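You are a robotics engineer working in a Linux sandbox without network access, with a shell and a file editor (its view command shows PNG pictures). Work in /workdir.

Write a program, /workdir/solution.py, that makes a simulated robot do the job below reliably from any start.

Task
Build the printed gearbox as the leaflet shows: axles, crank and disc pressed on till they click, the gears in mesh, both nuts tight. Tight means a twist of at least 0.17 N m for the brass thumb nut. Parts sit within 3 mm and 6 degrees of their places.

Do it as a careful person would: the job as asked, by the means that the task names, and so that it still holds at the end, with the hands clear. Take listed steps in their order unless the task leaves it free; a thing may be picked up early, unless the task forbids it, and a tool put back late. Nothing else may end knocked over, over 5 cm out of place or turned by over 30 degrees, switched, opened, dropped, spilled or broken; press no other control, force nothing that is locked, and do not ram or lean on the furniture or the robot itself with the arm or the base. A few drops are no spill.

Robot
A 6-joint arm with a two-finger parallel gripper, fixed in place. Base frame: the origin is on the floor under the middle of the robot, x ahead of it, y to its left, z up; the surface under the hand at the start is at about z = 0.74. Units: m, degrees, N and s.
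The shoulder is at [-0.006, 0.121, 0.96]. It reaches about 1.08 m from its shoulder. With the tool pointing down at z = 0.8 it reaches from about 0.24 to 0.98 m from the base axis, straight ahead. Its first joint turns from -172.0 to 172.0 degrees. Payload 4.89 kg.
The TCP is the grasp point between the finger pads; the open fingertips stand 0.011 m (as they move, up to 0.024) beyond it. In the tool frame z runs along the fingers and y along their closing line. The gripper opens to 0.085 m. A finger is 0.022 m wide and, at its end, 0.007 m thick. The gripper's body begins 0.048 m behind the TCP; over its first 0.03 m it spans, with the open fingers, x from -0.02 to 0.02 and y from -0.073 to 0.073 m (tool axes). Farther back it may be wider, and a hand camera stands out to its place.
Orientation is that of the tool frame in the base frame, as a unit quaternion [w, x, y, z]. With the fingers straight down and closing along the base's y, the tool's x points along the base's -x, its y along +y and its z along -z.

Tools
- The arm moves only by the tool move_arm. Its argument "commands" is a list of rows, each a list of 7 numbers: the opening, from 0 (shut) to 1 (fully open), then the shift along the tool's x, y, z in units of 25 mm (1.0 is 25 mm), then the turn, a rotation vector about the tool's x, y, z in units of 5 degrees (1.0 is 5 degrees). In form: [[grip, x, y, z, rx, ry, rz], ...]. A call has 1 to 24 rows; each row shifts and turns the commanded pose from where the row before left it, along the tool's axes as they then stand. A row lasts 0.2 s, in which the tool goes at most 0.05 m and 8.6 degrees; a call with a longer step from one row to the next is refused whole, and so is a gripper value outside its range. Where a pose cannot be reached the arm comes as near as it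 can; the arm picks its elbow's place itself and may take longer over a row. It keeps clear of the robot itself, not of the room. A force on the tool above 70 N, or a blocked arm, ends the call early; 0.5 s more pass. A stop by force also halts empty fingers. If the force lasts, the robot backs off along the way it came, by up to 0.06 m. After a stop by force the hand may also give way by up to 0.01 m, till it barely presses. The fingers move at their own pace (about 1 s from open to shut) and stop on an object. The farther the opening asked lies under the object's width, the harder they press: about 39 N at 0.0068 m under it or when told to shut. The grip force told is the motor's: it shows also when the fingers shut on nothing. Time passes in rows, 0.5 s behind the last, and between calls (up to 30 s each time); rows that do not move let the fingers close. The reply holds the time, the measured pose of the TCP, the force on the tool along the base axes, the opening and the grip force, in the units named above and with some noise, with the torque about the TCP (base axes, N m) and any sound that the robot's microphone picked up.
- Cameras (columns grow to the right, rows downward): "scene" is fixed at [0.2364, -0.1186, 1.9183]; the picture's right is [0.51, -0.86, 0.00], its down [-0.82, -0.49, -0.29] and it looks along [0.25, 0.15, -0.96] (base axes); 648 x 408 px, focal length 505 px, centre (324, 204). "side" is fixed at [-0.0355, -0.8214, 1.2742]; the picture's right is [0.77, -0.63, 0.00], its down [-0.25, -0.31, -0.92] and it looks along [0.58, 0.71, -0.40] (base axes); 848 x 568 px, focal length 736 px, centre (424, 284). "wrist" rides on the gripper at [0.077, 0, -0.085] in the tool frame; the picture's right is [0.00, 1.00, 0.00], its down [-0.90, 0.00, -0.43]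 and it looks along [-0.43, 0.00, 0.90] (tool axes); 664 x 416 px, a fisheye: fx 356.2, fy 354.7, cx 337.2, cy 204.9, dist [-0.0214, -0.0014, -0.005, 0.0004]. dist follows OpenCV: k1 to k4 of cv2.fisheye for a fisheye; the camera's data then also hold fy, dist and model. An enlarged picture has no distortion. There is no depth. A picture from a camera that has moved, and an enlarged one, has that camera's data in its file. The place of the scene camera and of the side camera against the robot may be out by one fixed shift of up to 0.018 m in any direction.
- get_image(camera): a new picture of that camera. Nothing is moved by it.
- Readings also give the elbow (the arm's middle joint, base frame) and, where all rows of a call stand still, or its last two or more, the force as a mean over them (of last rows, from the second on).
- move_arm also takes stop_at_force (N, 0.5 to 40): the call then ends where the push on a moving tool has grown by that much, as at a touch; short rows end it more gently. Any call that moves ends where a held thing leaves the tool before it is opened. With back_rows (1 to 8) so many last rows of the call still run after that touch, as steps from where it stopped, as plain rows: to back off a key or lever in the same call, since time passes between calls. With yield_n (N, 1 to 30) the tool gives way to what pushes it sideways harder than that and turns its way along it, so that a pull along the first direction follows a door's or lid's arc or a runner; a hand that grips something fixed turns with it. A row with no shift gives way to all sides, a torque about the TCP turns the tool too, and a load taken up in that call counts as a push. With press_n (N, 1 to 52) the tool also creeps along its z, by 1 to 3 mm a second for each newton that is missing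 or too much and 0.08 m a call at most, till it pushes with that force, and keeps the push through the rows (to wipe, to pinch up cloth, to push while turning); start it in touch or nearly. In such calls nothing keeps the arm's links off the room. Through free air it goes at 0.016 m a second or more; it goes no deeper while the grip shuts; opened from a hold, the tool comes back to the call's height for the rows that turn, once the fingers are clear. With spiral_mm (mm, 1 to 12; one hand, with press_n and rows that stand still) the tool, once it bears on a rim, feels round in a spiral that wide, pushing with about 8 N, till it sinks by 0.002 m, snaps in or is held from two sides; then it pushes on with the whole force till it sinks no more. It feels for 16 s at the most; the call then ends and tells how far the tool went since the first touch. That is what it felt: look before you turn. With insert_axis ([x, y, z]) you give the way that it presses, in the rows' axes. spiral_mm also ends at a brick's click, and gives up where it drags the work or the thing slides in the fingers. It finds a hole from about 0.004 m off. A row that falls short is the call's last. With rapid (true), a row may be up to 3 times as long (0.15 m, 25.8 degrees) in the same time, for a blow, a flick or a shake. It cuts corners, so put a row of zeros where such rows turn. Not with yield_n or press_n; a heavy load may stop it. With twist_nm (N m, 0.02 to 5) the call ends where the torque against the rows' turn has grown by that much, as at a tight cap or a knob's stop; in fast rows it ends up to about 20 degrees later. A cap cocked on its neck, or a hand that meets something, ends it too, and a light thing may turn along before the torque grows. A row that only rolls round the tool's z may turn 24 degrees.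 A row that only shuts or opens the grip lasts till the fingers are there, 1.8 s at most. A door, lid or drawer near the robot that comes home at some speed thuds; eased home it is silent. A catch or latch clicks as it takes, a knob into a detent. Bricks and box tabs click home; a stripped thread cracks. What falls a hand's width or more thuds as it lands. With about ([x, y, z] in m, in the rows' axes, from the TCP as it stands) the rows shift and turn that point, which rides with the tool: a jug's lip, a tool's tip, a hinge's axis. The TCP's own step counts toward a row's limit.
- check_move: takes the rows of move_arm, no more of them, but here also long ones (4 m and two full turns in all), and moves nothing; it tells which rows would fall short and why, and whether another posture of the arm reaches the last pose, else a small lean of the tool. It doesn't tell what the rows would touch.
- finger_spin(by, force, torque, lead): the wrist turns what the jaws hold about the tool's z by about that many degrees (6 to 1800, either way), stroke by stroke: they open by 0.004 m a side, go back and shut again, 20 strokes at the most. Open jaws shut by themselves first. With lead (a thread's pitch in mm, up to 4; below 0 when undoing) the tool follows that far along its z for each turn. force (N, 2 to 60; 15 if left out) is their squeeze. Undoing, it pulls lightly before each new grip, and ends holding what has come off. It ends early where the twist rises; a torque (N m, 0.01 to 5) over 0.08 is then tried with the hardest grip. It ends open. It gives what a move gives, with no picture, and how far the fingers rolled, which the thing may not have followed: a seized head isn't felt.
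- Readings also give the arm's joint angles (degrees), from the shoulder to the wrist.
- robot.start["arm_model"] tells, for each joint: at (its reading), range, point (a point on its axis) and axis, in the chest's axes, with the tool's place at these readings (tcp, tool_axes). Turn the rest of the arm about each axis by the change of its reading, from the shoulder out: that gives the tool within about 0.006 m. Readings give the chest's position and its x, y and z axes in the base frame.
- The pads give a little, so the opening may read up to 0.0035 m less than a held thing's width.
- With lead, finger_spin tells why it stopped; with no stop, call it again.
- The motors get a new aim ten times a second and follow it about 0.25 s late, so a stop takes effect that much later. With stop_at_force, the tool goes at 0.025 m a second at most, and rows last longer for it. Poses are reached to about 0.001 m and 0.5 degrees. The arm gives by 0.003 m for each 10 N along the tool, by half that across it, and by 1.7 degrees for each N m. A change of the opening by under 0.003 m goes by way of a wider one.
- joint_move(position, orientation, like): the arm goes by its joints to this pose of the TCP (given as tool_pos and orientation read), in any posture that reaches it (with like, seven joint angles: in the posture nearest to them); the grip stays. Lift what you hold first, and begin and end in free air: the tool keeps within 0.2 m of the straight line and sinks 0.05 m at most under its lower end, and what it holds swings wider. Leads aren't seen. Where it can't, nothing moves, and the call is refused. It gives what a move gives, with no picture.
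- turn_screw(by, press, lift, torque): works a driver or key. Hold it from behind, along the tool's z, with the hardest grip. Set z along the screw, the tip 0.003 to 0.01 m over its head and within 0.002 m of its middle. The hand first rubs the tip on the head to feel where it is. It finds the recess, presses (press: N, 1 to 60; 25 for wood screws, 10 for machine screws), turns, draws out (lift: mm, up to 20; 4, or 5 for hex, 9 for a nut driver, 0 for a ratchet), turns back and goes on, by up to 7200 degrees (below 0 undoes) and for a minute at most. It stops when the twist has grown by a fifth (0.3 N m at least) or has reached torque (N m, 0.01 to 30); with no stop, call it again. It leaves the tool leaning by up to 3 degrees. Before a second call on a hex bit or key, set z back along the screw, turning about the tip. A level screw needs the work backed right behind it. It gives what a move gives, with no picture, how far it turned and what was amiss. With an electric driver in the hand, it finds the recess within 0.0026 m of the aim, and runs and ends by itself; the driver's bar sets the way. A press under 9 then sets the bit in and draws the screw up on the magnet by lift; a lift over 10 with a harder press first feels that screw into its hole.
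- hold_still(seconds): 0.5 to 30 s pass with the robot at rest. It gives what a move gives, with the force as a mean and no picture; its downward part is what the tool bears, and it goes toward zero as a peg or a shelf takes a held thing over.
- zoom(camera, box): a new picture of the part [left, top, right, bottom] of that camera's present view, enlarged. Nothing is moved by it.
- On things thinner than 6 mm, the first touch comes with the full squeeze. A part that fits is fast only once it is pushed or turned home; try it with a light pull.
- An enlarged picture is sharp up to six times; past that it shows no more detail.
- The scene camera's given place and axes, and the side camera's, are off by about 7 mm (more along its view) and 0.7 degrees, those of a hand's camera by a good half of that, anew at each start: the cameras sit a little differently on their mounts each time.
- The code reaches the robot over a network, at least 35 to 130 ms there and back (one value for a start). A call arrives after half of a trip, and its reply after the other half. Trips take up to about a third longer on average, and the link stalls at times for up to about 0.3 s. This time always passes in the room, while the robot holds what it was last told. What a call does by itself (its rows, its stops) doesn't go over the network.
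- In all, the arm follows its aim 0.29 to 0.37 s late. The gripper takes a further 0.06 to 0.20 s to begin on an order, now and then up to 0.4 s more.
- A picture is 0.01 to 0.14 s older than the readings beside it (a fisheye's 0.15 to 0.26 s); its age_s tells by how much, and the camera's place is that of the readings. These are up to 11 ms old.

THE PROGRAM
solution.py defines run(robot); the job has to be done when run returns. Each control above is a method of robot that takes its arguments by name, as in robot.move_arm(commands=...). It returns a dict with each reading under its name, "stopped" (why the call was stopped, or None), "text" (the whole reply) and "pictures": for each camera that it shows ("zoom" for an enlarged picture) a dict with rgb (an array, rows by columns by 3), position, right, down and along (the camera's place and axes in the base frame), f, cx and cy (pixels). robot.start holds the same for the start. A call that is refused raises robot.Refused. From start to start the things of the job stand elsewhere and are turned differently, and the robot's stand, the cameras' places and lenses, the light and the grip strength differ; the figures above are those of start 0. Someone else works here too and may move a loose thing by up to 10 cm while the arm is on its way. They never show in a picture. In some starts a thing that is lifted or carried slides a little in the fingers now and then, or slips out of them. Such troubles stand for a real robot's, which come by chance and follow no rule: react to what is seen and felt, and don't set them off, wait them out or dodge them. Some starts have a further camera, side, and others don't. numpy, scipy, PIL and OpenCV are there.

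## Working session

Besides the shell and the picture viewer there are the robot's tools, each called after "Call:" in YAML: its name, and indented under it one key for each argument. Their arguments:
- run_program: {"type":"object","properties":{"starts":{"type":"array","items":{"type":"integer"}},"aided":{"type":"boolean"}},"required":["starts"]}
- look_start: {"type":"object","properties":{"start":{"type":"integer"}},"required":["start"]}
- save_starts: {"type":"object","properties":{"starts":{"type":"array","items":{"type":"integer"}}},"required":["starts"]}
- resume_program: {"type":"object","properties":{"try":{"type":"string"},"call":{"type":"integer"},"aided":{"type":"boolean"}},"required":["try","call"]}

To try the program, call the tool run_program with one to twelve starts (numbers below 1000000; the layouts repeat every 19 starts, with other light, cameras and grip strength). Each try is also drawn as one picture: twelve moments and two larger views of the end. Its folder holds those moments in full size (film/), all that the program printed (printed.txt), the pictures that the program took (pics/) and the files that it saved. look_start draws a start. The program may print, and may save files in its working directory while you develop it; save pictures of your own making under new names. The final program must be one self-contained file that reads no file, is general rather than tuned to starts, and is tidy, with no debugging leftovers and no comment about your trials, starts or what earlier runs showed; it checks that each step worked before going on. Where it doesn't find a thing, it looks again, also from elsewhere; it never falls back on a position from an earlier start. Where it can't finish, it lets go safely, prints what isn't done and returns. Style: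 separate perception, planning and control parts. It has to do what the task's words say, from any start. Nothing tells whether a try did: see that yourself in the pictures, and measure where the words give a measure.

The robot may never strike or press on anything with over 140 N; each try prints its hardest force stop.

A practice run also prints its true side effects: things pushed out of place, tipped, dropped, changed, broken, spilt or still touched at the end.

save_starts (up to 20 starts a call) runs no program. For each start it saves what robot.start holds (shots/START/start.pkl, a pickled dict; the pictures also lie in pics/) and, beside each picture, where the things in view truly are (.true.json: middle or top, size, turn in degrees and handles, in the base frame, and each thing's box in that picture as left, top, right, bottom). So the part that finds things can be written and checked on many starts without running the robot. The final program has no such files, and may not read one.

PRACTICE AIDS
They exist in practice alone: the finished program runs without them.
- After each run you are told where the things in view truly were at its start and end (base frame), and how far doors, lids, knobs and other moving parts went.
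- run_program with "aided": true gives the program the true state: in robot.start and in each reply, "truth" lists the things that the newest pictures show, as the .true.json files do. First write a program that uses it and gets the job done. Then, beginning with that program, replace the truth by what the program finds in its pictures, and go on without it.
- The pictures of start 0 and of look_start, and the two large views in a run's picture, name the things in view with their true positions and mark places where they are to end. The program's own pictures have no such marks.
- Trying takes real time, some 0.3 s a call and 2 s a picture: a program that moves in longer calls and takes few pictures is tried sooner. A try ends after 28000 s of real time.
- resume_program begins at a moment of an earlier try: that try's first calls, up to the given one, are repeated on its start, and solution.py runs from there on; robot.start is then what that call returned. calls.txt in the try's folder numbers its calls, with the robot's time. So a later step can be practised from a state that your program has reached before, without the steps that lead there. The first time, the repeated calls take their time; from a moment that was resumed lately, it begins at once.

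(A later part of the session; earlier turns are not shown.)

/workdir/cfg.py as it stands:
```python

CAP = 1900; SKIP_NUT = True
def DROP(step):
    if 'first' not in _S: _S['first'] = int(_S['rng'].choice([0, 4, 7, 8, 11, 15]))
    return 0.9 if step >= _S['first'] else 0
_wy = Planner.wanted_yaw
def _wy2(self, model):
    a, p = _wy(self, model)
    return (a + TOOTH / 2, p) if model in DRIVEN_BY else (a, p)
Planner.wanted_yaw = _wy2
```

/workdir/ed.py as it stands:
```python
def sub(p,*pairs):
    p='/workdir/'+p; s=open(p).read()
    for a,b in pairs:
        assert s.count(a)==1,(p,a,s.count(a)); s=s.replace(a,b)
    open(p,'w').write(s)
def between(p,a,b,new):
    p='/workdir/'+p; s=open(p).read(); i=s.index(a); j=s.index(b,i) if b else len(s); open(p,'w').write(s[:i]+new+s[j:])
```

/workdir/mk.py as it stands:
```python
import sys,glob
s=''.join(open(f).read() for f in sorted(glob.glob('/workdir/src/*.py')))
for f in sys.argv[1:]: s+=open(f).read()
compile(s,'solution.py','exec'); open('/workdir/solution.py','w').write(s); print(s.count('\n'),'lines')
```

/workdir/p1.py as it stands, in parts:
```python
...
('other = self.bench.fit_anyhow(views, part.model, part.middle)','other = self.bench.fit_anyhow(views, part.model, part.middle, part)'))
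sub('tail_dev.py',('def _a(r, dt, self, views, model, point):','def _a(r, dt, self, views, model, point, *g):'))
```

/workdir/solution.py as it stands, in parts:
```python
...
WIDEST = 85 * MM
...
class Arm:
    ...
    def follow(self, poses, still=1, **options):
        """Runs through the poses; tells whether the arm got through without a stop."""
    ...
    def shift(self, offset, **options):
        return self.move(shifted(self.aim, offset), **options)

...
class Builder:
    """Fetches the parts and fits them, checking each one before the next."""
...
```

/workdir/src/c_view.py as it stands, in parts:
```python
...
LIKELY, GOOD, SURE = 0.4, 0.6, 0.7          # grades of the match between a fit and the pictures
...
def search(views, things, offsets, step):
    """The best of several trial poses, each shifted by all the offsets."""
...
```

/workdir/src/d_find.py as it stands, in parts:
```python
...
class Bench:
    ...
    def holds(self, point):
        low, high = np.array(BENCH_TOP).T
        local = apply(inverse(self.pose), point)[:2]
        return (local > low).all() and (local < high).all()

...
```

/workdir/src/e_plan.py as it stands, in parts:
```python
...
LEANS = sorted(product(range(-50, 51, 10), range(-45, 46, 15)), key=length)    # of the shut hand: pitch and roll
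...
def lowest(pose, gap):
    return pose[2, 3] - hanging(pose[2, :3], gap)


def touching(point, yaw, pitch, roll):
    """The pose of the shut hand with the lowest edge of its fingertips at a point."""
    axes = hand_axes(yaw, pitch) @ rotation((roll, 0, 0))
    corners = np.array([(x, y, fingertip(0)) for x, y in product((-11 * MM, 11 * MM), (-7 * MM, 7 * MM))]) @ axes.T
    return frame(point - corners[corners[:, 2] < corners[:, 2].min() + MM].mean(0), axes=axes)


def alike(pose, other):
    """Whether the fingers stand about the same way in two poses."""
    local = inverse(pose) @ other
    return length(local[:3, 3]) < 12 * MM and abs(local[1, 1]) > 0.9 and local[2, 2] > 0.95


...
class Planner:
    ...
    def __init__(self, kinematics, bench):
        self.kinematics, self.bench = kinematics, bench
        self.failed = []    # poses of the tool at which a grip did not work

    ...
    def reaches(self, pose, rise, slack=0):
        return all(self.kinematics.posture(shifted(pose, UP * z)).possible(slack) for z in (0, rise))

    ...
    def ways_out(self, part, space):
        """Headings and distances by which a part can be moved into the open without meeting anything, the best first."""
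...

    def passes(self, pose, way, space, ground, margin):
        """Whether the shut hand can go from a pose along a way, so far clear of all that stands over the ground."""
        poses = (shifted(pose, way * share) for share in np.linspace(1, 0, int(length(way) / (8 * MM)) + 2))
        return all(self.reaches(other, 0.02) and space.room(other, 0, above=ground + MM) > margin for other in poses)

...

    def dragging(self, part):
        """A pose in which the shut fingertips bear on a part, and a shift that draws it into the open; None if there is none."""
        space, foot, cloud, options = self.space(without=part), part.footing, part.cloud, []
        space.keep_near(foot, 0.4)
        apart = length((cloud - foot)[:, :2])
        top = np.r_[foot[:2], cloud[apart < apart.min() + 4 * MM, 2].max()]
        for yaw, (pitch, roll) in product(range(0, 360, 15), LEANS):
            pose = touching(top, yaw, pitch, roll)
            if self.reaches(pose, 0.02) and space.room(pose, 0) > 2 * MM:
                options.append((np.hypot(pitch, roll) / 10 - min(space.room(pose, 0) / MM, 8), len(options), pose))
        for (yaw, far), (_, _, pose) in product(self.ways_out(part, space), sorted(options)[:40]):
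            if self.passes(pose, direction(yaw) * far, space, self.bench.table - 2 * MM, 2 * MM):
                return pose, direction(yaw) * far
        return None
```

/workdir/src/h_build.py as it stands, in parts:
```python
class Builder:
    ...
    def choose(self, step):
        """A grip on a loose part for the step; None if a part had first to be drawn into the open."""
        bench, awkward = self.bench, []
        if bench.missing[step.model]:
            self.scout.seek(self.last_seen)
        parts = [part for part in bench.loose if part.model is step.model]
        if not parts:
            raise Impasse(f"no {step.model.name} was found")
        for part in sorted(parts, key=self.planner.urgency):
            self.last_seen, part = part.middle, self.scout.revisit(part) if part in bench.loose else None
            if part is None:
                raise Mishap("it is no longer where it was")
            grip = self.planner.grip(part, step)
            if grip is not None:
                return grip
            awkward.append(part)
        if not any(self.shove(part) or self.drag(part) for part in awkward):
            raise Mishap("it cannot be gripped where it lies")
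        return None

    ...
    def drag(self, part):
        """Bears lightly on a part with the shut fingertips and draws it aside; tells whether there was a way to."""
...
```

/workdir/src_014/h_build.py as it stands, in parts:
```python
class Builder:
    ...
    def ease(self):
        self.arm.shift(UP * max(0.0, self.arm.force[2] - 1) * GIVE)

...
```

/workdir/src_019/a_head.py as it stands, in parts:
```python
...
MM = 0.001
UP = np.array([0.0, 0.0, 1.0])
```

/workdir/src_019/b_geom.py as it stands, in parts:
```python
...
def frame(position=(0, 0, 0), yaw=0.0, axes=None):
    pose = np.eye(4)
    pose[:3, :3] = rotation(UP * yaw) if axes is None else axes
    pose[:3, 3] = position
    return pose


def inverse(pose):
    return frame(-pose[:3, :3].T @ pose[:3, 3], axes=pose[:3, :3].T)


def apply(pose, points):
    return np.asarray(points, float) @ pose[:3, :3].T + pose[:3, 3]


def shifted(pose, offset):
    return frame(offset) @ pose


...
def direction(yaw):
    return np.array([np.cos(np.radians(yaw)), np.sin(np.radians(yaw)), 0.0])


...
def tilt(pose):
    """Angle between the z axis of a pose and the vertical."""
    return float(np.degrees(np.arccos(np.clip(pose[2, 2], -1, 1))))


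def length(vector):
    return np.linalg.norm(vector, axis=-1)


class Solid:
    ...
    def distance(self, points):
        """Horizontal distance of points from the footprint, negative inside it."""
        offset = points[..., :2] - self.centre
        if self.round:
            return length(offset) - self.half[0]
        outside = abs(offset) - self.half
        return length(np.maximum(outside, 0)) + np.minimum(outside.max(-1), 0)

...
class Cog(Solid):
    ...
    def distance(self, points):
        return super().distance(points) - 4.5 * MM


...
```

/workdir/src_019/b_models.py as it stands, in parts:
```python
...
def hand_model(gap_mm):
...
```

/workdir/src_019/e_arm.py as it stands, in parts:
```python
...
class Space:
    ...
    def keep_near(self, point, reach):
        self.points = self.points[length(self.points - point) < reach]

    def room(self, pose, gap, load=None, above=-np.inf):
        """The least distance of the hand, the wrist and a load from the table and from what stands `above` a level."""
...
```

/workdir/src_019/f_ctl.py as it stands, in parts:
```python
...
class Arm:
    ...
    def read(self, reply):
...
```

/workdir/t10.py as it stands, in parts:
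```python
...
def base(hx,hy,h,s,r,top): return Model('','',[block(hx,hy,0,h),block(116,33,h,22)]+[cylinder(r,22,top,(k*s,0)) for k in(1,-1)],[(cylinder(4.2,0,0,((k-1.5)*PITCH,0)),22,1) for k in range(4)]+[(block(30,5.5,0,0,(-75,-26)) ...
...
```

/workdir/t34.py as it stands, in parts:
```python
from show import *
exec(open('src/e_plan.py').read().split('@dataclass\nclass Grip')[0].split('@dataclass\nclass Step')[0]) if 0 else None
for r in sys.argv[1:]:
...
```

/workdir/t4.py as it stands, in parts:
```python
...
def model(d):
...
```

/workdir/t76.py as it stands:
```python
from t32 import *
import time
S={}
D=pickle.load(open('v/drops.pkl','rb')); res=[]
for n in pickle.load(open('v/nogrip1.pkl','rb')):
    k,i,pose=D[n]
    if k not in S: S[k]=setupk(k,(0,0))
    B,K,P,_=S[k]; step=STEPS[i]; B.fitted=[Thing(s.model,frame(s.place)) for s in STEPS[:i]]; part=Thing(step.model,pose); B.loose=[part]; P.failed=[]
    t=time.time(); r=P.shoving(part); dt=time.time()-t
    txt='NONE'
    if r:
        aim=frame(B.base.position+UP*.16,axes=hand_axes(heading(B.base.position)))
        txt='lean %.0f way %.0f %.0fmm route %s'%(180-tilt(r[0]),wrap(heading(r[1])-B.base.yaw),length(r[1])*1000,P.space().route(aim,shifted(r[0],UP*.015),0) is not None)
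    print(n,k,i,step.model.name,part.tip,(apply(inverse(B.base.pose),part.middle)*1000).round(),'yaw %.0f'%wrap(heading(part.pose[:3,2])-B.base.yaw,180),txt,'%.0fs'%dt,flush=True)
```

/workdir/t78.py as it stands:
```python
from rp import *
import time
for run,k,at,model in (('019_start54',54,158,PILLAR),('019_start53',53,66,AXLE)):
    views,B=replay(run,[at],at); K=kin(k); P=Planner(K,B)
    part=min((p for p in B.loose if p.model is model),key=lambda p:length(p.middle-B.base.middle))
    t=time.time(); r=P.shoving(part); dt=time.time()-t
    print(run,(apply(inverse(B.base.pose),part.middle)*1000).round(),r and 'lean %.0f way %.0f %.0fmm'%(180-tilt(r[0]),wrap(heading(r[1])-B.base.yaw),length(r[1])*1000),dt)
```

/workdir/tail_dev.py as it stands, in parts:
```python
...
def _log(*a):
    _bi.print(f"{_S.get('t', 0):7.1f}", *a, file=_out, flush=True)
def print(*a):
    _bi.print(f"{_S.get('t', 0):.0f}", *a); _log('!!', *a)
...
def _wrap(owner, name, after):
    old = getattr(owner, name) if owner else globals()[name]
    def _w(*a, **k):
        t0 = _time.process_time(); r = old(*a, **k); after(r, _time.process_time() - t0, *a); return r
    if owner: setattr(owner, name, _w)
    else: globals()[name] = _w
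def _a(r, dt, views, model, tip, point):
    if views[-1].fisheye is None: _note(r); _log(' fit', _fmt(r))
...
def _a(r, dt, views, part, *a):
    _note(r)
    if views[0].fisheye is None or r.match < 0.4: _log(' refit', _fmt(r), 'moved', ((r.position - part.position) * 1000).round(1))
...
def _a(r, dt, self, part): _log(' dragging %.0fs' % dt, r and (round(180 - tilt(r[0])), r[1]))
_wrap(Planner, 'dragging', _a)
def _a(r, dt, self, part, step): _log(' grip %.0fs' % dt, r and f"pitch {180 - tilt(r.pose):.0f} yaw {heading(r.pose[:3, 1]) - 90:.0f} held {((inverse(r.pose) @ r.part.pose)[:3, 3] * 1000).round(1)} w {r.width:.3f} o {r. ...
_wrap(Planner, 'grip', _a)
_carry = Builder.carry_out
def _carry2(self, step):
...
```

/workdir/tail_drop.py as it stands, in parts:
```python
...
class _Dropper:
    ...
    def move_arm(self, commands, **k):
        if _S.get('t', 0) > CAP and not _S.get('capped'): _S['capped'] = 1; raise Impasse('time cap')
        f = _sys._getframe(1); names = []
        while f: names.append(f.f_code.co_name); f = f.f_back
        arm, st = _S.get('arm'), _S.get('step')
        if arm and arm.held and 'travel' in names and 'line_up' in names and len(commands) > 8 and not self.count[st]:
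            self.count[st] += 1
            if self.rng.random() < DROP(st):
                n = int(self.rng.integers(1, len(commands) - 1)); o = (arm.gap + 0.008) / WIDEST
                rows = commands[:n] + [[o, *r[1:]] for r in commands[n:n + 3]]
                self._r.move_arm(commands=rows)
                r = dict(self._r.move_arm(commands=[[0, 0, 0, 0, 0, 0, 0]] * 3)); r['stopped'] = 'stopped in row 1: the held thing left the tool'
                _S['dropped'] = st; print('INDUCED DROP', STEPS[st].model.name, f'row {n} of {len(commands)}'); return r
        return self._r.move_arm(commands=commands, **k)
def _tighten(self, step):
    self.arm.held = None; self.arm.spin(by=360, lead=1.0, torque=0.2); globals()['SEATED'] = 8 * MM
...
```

```bash
cd /workdir; python - <<'E'
from ed import *
between('src/e_plan.py','    def passes(self, pose, way, space, ground, margin):','    def dragging(self, part):','''    def passes(self, pose, way, space, margin):
        """Whether the shut hand can go from a pose along a way with so much room."""
        poses = (shifted(pose, way * share) for share in np.linspace(1, 0, int(length(way) / (8 * MM)) + 2))
        return all(self.reaches(other, 0.02) and space.room(other, 0) > margin for other in poses)

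    def behind(self, part, yaw, space):
        """Poses in which the shut fingertips stand just behind a part that is to move with a heading, the plainest first."""
        around, way, hand, poses = frame(part.footing, yaw), direction(yaw), hand_model(0), []
        cloud = part.cloud
        (back, right, _), (_, left, top) = (extreme(apply(inverse(around), cloud), axis=0) for extreme in (np.min, np.max))
        for aside, (pitch, roll), turn in product((0, 0.55 * left, 0.55 * right), LEANS[::2], (0, 180, 90, -90)):
            pose = touching(apply(around, (back - 0.03, aside, min(top / 3, 6 * MM))), yaw + turn, pitch, roll)
            if lowest(pose, 0) > self.bench.table + MM and self.reaches(shifted(pose, way * 0.03), 0):
                for _ in range(4):
                    pose = shifted(pose, way * (hand.distance(apply(inverse(pose), cloud)).min() - 3 * MM))
                if not any(alike(pose, other) for other in self.failed) and space.room(pose, 0) > 1.5 * MM:
                    poses.append(pose)
        return poses

    def shoving(self, part):
        """A pose of the shut hand behind a part, a shift that pushes the part into the open, and how much of it is idle."""
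        space, whole = self.space(without=part), self.space()
        space.keep_near(part.middle, 0.4)
        poses = lru_cache(lambda yaw: self.behind(part, yaw, space))
        for (yaw, far), margin in product(self.ways_out(part, space), (3.5 * MM, 1.5 * MM)):
            for pose, run_up in product(poses(yaw), (0, 0.02)):
                start, way = shifted(pose, -direction(yaw) * run_up), direction(yaw) * (run_up + 3 * MM + far)
                if self.passes(start, way, space, margin) and self.passes(start, UP * 0.08, whole, margin / 2):
                    self.failed.append(pose)
                    return start, way, run_up + 3 * MM
        return None

''')
sub('src/e_plan.py',('''space, self.bench.table - 2 * MM, 2 * MM):''','''space, 2 * MM):'''))
E
python t78.py; python - <<'E'
import pickle
pickle.dump([3,16,19,22,52,64,94,103,121,127,144,151,185,190,199,201,208,1,41,66],open('/workdir/v/nogrip1.pkl','wb'))
E
timeout 540 python t76.py
```

```text
019_start54 [92.  2. 31.] lean 25 way 116 18mm 41.41876530647278
019_start53 [-22.  13.  26.] None 22.81105327606201
3 11 11 pillar 90 [80. 16. 31.] yaw -44 NONE 28s
16 0 13 medium spacer 90 [76. 21. 31.] yaw -49 lean 31 way -66 18mm route True 37s
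19 7 16 thumb nut 90 [ 49. -20.  34.] yaw -49 NONE 34s
22 15 14 short spacer 0 [ 75. -17.  26.] yaw 90 NONE 54s
52 8 13 medium spacer 90 [ 58. -24.  31.] yaw -32 NONE 36s
64 14 16 thumb nut 90 [-82.  12.  34.] yaw -59 NONE 29s
94 6 13 medium spacer 0 [59. 20. 31.] yaw -22 NONE 29s
103 10 16 thumb nut 0 [48. 25. 28.] yaw -90 lean 31 way -135 18mm route True 53s
121 6 17 thumb nut 90 [ 66. -20.  34.] yaw -88 NONE 39s
127 11 13 medium spacer 90 [-79. -20.  31.] yaw -38 NONE 25s
144 18 13 medium spacer 0 [86.  6. 31.] yaw -13 NONE 37s
151 10 14 short spacer 0 [ 15. -28.  26.] yaw -90 lean 31 way 15 18mm route True 45s
185 15 11 pillar 90 [-78. -56.   9.] yaw 5 lean 10 way -30 63mm route True 16s
190 6 14 short spacer 90 [-116.   53.    9.] yaw -2 lean 18 way 158 63mm route True 3s
199 4 10 output gear 122 [-96.  27.  40.] yaw 40 lean 46 way 63 63mm route True 9s
201 17 7 pinion 96 [ 94. -27.  34.] yaw 2 lean 36 way -55 63mm route True 3s
208 1 6 long spacer 90 [10. 27. 31.] yaw -3 lean 46 way 134 63mm route True 13s
1 11 5 medium spacer 90 [-48. -22.  31.] yaw 33 lean 46 way -40 63mm route True 4s
41 2 3 axle 90 [-96. -15.  26.] yaw -24 lean 33 way -74 63mm route True 6s
Still running in the background as job /tmp/bash_jobs.1000/a1f9a0895cce (pid 3813).
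```

```bash
cd /workdir; tail -3 /tmp/bash_jobs.1000/a1f9a0895cce/stdout; ps aux | grep "python t" | head -3; diff -r src src_019 | head -150
```

```text
1 11 5 medium spacer 90 [-48. -22.  31.] yaw 33 lean 46 way -40 63mm route True 4s
41 2 3 axle 90 [-96. -15.  26.] yaw -24 lean 33 way -74 63mm route True 6s
66 17 13 medium spacer 90 [68. 31. 31.] yaw -21 lean 10 way 5 63mm route True 23s
agent     3846  0.0  0.0   4320  2624 ?        S    15:03   0:00 grep python t
diff -r src/c_view.py src_019/c_view.py
6c6
< TABLE = 0.74                                # its height, till the pictures tell it better
---
> TABLE = 0.74                               # its height, till the pictures tell it better
8c8
< LIKELY, GOOD, SURE = 0.4, 0.6, 0.7          # grades of the match between a fit and the pictures
---
> LIKELY, SURE = 0.4, 0.7                    # matches at which a part counts as seen
diff -r src/d_find.py src_019/d_find.py
329,332d328
<     def has_room(self, fit):
<         """Whether no known part is in a fit's way; a good fit may sit cocked on another kind of part, or have nudged it."""
<         return all(clear(fit, part) for part in self.assembly + self.loose if fit.match < GOOD or part.model is fit.model)
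< 
335c331
<         return distinct(fit for fit in fits if fit.match > LIKELY and self.has_room(fit)
---
>         return distinct(fit for fit in fits if fit.match > LIKELY and all(clear(fit, part) for part in self.assembly + self.loose)
374c370
<         """Follows the loose parts that were nudged, forgets those that should show and do not, and tells where these were."""
---
>         """Forgets the loose parts that the views should show and do not, and tells where they were."""
380,384c376
<             match = refit(near, part).match if near else 1.0
<             nudged = fit_part(near, part.model, part.tip, part.footing) if match < 0.5 and self.bears(part) else None
<             if nudged is not None and nudged.match > SURE:
<                 part.pose = nudged.pose
<             elif match < 0.22:
---
>             if near and refit(near, part).match < 0.22:
diff -r src/e_plan.py src_019/e_plan.py
50d49
< LEANS = sorted(product(range(-50, 51, 10), range(-45, 46, 15)), key=length)    # of the shut hand: pitch and roll
77,83d75
< def touching(point, yaw, pitch, roll):
<     """The pose of the shut hand with the lowest edge of its fingertips at a point."""
<     axes = hand_axes(yaw, pitch) @ rotation((roll, 0, 0))
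<     corners = np.array([(x, y, fingertip(0)) for x, y in product((-11 * MM, 11 * MM), (-7 * MM, 7 * MM))]) @ axes.T
<     return frame(point - corners[corners[:, 2] < corners[:, 2].min() + MM].mean(0), axes=axes)
< 
< 
111,115d102
<     def urgency(self, part):
<         """The order in which to take like parts: first one that is in the way, then those seen well, the nearest first."""
<         base = self.bench.base
<         return base.distance(part.cloud).min() > 10 * MM, part.match < SURE, length(part.middle - base.middle)
< 
227,274c214,216
<     def ways_out(self, part, space):
<         """Headings and distances by which a part can be moved into the open without meeting anything, the best first."""
<         foot, ways = part.footing, []
<         others = space.points[space.points[:, 2] > foot[2] + MM]
<         for yaw, far in product(range(0, 360, 15), (0.015, 0.03, 0.06)):
<             way = direction(yaw) * far
<             gaps = [part.at(shifted(part.pose, way * share)).distance(others).min(initial=0.06) for share in np.linspace(0, 1, 9)]
<             remote = abs(length((foot + way - self.kinematics.origin)[:2]) - 0.6)
<             if min(gaps) > min(gaps[0], 2 * MM) - MM and self.bench.holds(foot + 2 * way):
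<                 ways.append((remote / 2 - gaps[-1] - far / 4, yaw, far))
<         return [(yaw, far) for _, yaw, far in sorted(ways)]
< 
<     def passes(self, pose, way, space, margin):
<         """Whether the shut hand can go from a pose along a way with so much room."""
<         poses = (shifted(pose, way * share) for share in np.linspace(1, 0, int(length(way) / (8 * MM)) + 2))
<         return all(self.reaches(other, 0.02) and space.room(other, 0) > margin for other in poses)
< 
<     def behind(self, part, yaw, space):
<         """Poses in which the shut fingertips stand just behind a part that is to move with a heading, the plainest first."""
<         around, way, hand, poses = frame(part.footing, yaw), direction(yaw), hand_model(0), []
<         cloud = part.cloud
<         (back, right, _), (_, left, top) = (extreme(apply(inverse(around), cloud), axis=0) for extreme in (np.min, np.max))
<         for aside, (pitch, roll), turn in product((0, 0.55 * left, 0.55 * right), LEANS[::2], (0, 180, 90, -90)):
<             pose = touching(apply(around, (back - 0.03, aside, min(top / 3, 6 * MM))), yaw + turn, pitch, roll)
<             if lowest(pose, 0) > self.bench.table + MM and self.reaches(shifted(pose, way * 0.03), 0):
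<                 for _ in range(4):
<                     pose = shifted(pose, way * (hand.distance(apply(inverse(pose), cloud)).min() - 3 * MM))
<                 if not any(alike(pose, other) for other in self.failed) and space.room(pose, 0) > 1.5 * MM:
<                     poses.append(pose)
<         return poses
< 
<     def shoving(self, part):
<         """A pose of the shut hand behind a part, a shift that pushes the part into the open, and how much of it is idle."""
<         space, whole = self.space(without=part), self.space()
<         space.keep_near(part.middle, 0.4)
<         poses = lru_cache(lambda yaw: self.behind(part, yaw, space))
<         for (yaw, far), margin in product(self.ways_out(part, space), (3.5 * MM, 1.5 * MM)):
<             for pose, run_up in product(poses(yaw), (0, 0.02)):
<                 start, way = shifted(pose, -direction(yaw) * run_up), direction(yaw) * (run_up + 3 * MM + far)
<                 if self.passes(start, way, space, margin) and self.passes(start, UP * 0.08, whole, margin / 2):
<                     self.failed.append(pose)
<                     return start, way, run_up + 3 * MM
<         return None
< 
<     def dragging(self, part):
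<         """A pose in which the shut fingertips bear on a part, and a shift that draws it into the open; None if there is none."""
<         space, foot, cloud, options = self.space(without=part), part.footing, part.cloud, []
<         space.keep_near(foot, 0.4)
---
>     def bearing_on(self, part, space):
>         """Poses in which the shut fingertips bear on the top of a part, the plainest and freest first."""
>         foot, cloud, options = part.footing, part.cloud, []
277,278c219,223
<         for yaw, (pitch, roll) in product(range(0, 360, 15), LEANS):
<             pose = touching(top, yaw, pitch, roll)
---
>         tips = np.array([(x, y, fingertip(0)) for x, y in product((-11 * MM, 11 * MM), (-7 * MM, 7 * MM))])
>         for yaw, pitch, roll in product(range(0, 360, 15), range(-50, 51, 10), range(-45, 46, 15)):
>             axes = hand_axes(yaw, pitch) @ rotation((roll, 0, 0))
>             corners = tips @ axes.T
>             pose = frame(top - corners[corners[:, 2] < corners[:, 2].min() + MM].mean(0), axes=axes)
281,283c226,241
<         for (yaw, far), (_, _, pose) in product(self.ways_out(part, space), sorted(options)[:40]):
<             if self.passes(pose, direction(yaw) * far, space, 2 * MM):
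<                 return pose, direction(yaw) * far
---
>         return [pose for _, _, pose in sorted(options)]
> 
>     def dragging(self, part):
>         """Such a pose, and a shift that draws the part into the open; None if there is none."""
>         space, foot, ways = self.space(without=part), part.footing, []
>         space.keep_near(foot, 0.4)
>         others = space.points[space.points[:, 2] > foot[2] + MM]
>         for way in (direction(yaw) * far for yaw, far in product(range(0, 360, 15), (0.03, 0.06))):
>             gaps = [part.at(shifted(part.pose, way * share)).distance(others).min(initial=0.06) for share in np.linspace(0, 1, 9)]
>             remote = abs(length((foot + way - self.kinematics.origin)[:2]) - 0.6)
>             if min(gaps) > min(gaps[0], 2 * MM) - MM and self.bench.holds(foot + 2 * way):
>                 ways.append((remote / 2 - gaps[-1], len(ways), way))
>         for (_, _, way), pose in product(sorted(ways), self.bearing_on(part, space)[:40]):
>             later = [shifted(pose, way * share) for share in (0.25, 0.5, 0.75, 1)]
>             if all(self.reaches(other, 0.02) and space.room(other, 0) > 2 * MM for other in later):
>                 return pose, way
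diff -r src/h_build.py src_019/h_build.py
23c23
<         for part in sorted(parts, key=self.planner.urgency):
---
>         for part in sorted(parts, key=lambda part: (part.match < SURE, length(part.middle - bench.base.middle))):
31c31
<         if not any(self.shove(part) or self.drag(part) for part in awkward):
---
>         if not any(self.drag(part) for part in awkward):
35,51d34
<     def shove(self, part):
<         """Pushes a part aside with the shut fingertips; tells whether there was a way to."""
<         arm, plan = self.arm, self.planner.shoving(part)
<         if plan is None:
<             return False
<         start, way, idle = plan
<         arm.set_fingers(0, still=2)
<         if not self.scout.travel([shifted(start, UP * 0.015)]):
<             return False
```

```bash
cd /workdir; python - <<'E'
from ed import *
sub('src/e_plan.py',
('''            remote = abs(length((foot + way - self.kinematics.origin)[:2]) - 0.6)
            if min(gaps) > min(gaps[0], 2 * MM) - MM and self.bench.holds(foot + 2 * way):
                ways.append((remote / 2 - gaps[-1] - far / 4, yaw, far))
''','''            gain = self.remoteness(foot) - self.remoteness(foot + way)
            if min(gaps) > min(gaps[0], 2 * MM) - MM and gain >= 0 and self.bench.holds(foot + 2 * way):
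                ways.append((-gain / 2 - gaps[-1] - far / 4, yaw, far))
'''),
('''    def ways_out(self, part, space):
''','''    def remoteness(self, point):
        """How far a point lies outside the ring in which the hand works with ease."""
        return max(0.0, abs(length((point - self.kinematics.origin)[:2]) - 0.58) - 0.26)

    def ways_out(self, part, space):
'''),
('''                if not any(alike(pose, other) for other in self.failed) and space.room(pose, 0) > 1.5 * MM:
''','''                if space.room(pose, 0) > 1.5 * MM:
'''),
('''                if self.passes(start, way, space, margin) and self.passes(start, UP * 0.08, whole, margin / 2):
                    self.failed.append(pose)
                    return start, way, run_up + 3 * MM
''','''                if (not any(alike(start, other) for other in self.failed)
                        and self.passes(start, way, space, margin) and self.passes(start, UP * 0.08, whole, margin / 2)):
                    return start, way, run_up + 3 * MM
'''),
("# poses of the tool at which a grip did not work","# poses of the tool that are better not tried again"))
sub('src/h_build.py',
('''        if not any(self.shove(part) or self.drag(part) for part in awkward):
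''','''        if not any(map(self.move_aside, awkward)):
'''),
('''    def shove(self, part):
''','''    def move_aside(self, part):
        """Brings a part that cannot be gripped into the open; tells whether there was a way to."""
        if self.planner.remoteness(part.middle):
            return self.drag(part) or self.shove(part)
        return self.shove(part) or self.drag(part)

    def shove(self, part):
'''),
('''        start, way, idle = plan
''','''        start, way, idle = plan
        self.planner.failed.append(start)
'''),
("""None if a part had first to be drawn into the open.""","""None if a part had first to be brought into the open."""))
s=open('tail_dev.py').read()
s=s.replace("_wrap(Planner, 'dragging', _a)\n","_wrap(Planner, 'dragging', _a)\ndef _a(r, dt, self, part): _log(' shoving %.0fs' % dt, (apply(inverse(self.bench.base.pose), part.middle) * 1000).round(), r and (round(180 - tilt(r[0])), r[1], r[2]))\n_wrap(Planner, 'shoving', _a)\n")
open('tail_dev.py','w').write(s)
E
python t78.py
```

```text
019_start54 [92.  2. 31.] lean 25 way -124 18mm 59.36185812950134
019_start53 [-22.  13.  26.] None 23.26834011077881
```

```bash
cd /workdir; cat > t79.py <<'E'
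import glob,re
for f in sorted(glob.glob('runs/01[2-9]_*/trace.txt')+glob.glob('runs/02*/trace.txt')):
    L=open(f).read().split('\n')
    for i,l in enumerate(L):
        if 'slipped out' in l and not any('INDUCED' in k for k in L[i-3:i]):
            k=L[i-1]; h=re.search(r'held@\[(.*?)\]',k); r=re.search(r'stopped in row.*',k)
            print(f[5:16],l.split()[0],l.split('!!')[1].split(':')[0][:30],'|',k.split()[1],h and ' '.join(h.group(1).split()),r and r.group(0)[:60], 'thud' in k)
E
python t79.py
```

```text
014_start3/ 682.3  the axle at x = 19 mm | travel<line_up 18.7 -0.2 80.1 None False
014_start9/ 326.4  the axle at x = 58 mm | sink<line_up 58.9 -0.6 14. None False
016_start7/ 202.3  the axle at x = 19 mm | send<sink 18.3 -0.3 10.1 None False
017_start21 1339.1  the disc at x = 58 mm | send<travel 291.6 -270.8 117.2 stopped in row 9: the held thing left the tool; the commande True
017_start28 415.7  the blue gear at x = -19 mm | send<travel -321.3 30. 89.5 stopped in row 7: the held thing left the tool; the commande False
017_start28 1156.0  the crank at x = -58 mm | send<fetch -179. 54.2 7.9 None False
017_start37 734.6  the thumb nut at x = -104 mm | send<travel -103.4 -0.9 79. stopped in row 9: the held thing left the tool; the commande True
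017_start37 1034.7  the thumb nut at x = 104 mm | send<fetch -227.6 22.1 9.3 None False
018_start39 202.0  the axle at x = 58 mm | send<travel 57.1 -0.2 80. stopped in row 18: the held thing left the tool; the command False
018_start39 1127.7  the thumb nut at x = 104 mm | send<fetch 49.6 491.8 7.7 stopped in row 5: the held thing left the tool; the commande False
018_start43 1029.5  the thumb nut at x = 104 mm | send<fetch 156.8 179.7 13.8 stopped in row 5: the held thing left the tool; the commande False
018_start48 245.0  the short spacer at x = -19 m | send<travel -19.6 -0.4 88.8 stopped in row 18: the held thing left the tool; the command False
018_start48 626.0  the pillar at x = -104 mm | send<travel -109.2 53.5 87.1 stopped in row 12: the held thing left the tool; the command True
018_start49 1093.5  the thumb nut at x = 104 mm | send<travel -271.9 -423.3 88.9 stopped in row 7: the held thing left the tool; the commande False
018_start50 95.5  the axle at x = -58 mm | send<sink -57.9 -0.3 1.9 stopped in row 2: the held thing left the tool; the commande False
019_start49 171.3  the axle at x = 19 mm | send<travel 19.1 -1.8 85.4 stopped in row 19: the held thing left the tool; the command True
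```

```bash
cd /workdir; python - <<'E'
s=open('tail_drop.py').read()
a=s.index("        f = _sys._getframe(1); names = []"); b=s.index("        return self._r.move_arm(commands=commands, **k)\n")
s=s[:a]+s[b:]
s+='''_sight = Builder.sight
def _sight2(self, step):
    st, rng, arm = _S['step'], _S['rng'], self.arm
    if _S.get('tried') != st:
        _S['tried'] = st
        if rng.random() < DROP(st):
            far = rng.uniform(0, 3) if rng.random() < 0.45 else rng.uniform(5, 40)
            arm.shift(direction(rng.uniform(0, 360)) * far * MM + UP * rng.uniform(0, 12) * MM, still=2)
            arm.robot.move_arm(commands=[[(arm.gap + 0.008) / WIDEST, 0, 0, 0, 0, 0, 0]] * 3)
            _S['dropped'] = st; print('INDUCED DROP', step.model.name, f'{far:.0f} mm aside')
            arm.follow([], still=4)
    return _sight(self, step)
Builder.sight = _sight2
'''
open('tail_drop2.py','w').write(s)
open('cfg.py','w').write('''
CAP = 2300; SKIP_NUT = True
def DROP(step):
    if 'first' not in _S: _S['first'] = int(_S['rng'].choice([0, 4, 7, 8, 11, 13, 15]))
    return 0.9 if step >= _S['first'] else 0
''')
E
python mk.py tail_dev.py cfg.py tail_drop2.py; tail -30 solution.py
```

```text
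2322 lines
    def truth(self, r):
        try: self.truth2(r)
        except Exception as e: _log('truth error', repr(e), str(r.get('truth'))[:300])
    def truth2(self, r):
        if _S.get('dropped') == _S.get('step', -1) and r.get('truth'):
            T = r['truth']; T = T if isinstance(T, list) else T.get('things', T); key = STEPS[_S['step']].model.name.split()[0]
            if isinstance(T, dict): T = [t for v in T.values() for t in (v['things'] if isinstance(v, dict) else v)]
            txt = '; '.join(f"{np.array(t['centre']) * 1000} t{t.get('tilt')} y{t.get('yaw')}" for t in T if key in t['name'].split() and ('pillar' in t['name']) == (key == 'pillar'))
            if txt and txt != _S.get('truthtxt'): _S['truthtxt'] = txt; _log('   TRUTH', txt)
    def move_arm(self, commands, **k):
        if _S.get('t', 0) > CAP and not _S.get('capped'): _S['capped'] = 1; raise Impasse('time cap')
        return self._r.move_arm(commands=commands, **k)
def _tighten(self, step):
    self.arm.held = None; self.arm.spin(by=360, lead=1.0, torque=0.2); globals()['SEATED'] = 8 * MM
if SKIP_NUT: Builder.tighten = _tighten
_run0 = _run
def _run(robot): _run0(_Dropper(robot))
_sight = Builder.sight
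def _sight2(self, step):
    st, rng, arm = _S['step'], _S['rng'], self.arm
    if _S.get('tried') != st:
        _S['tried'] = st
        if rng.random() < DROP(st):
            far = rng.uniform(0, 3) if rng.random() < 0.45 else rng.uniform(5, 40)
            arm.shift(direction(rng.uniform(0, 360)) * far * MM + UP * rng.uniform(0, 12) * MM, still=2)
            arm.robot.move_arm(commands=[[(arm.gap + 0.008) / WIDEST, 0, 0, 0, 0, 0, 0]] * 3)
            _S['dropped'] = st; print('INDUCED DROP', step.model.name, f'{far:.0f} mm aside')
            arm.follow([], still=4)
    return _sight(self, step)
Builder.sight = _sight2
```

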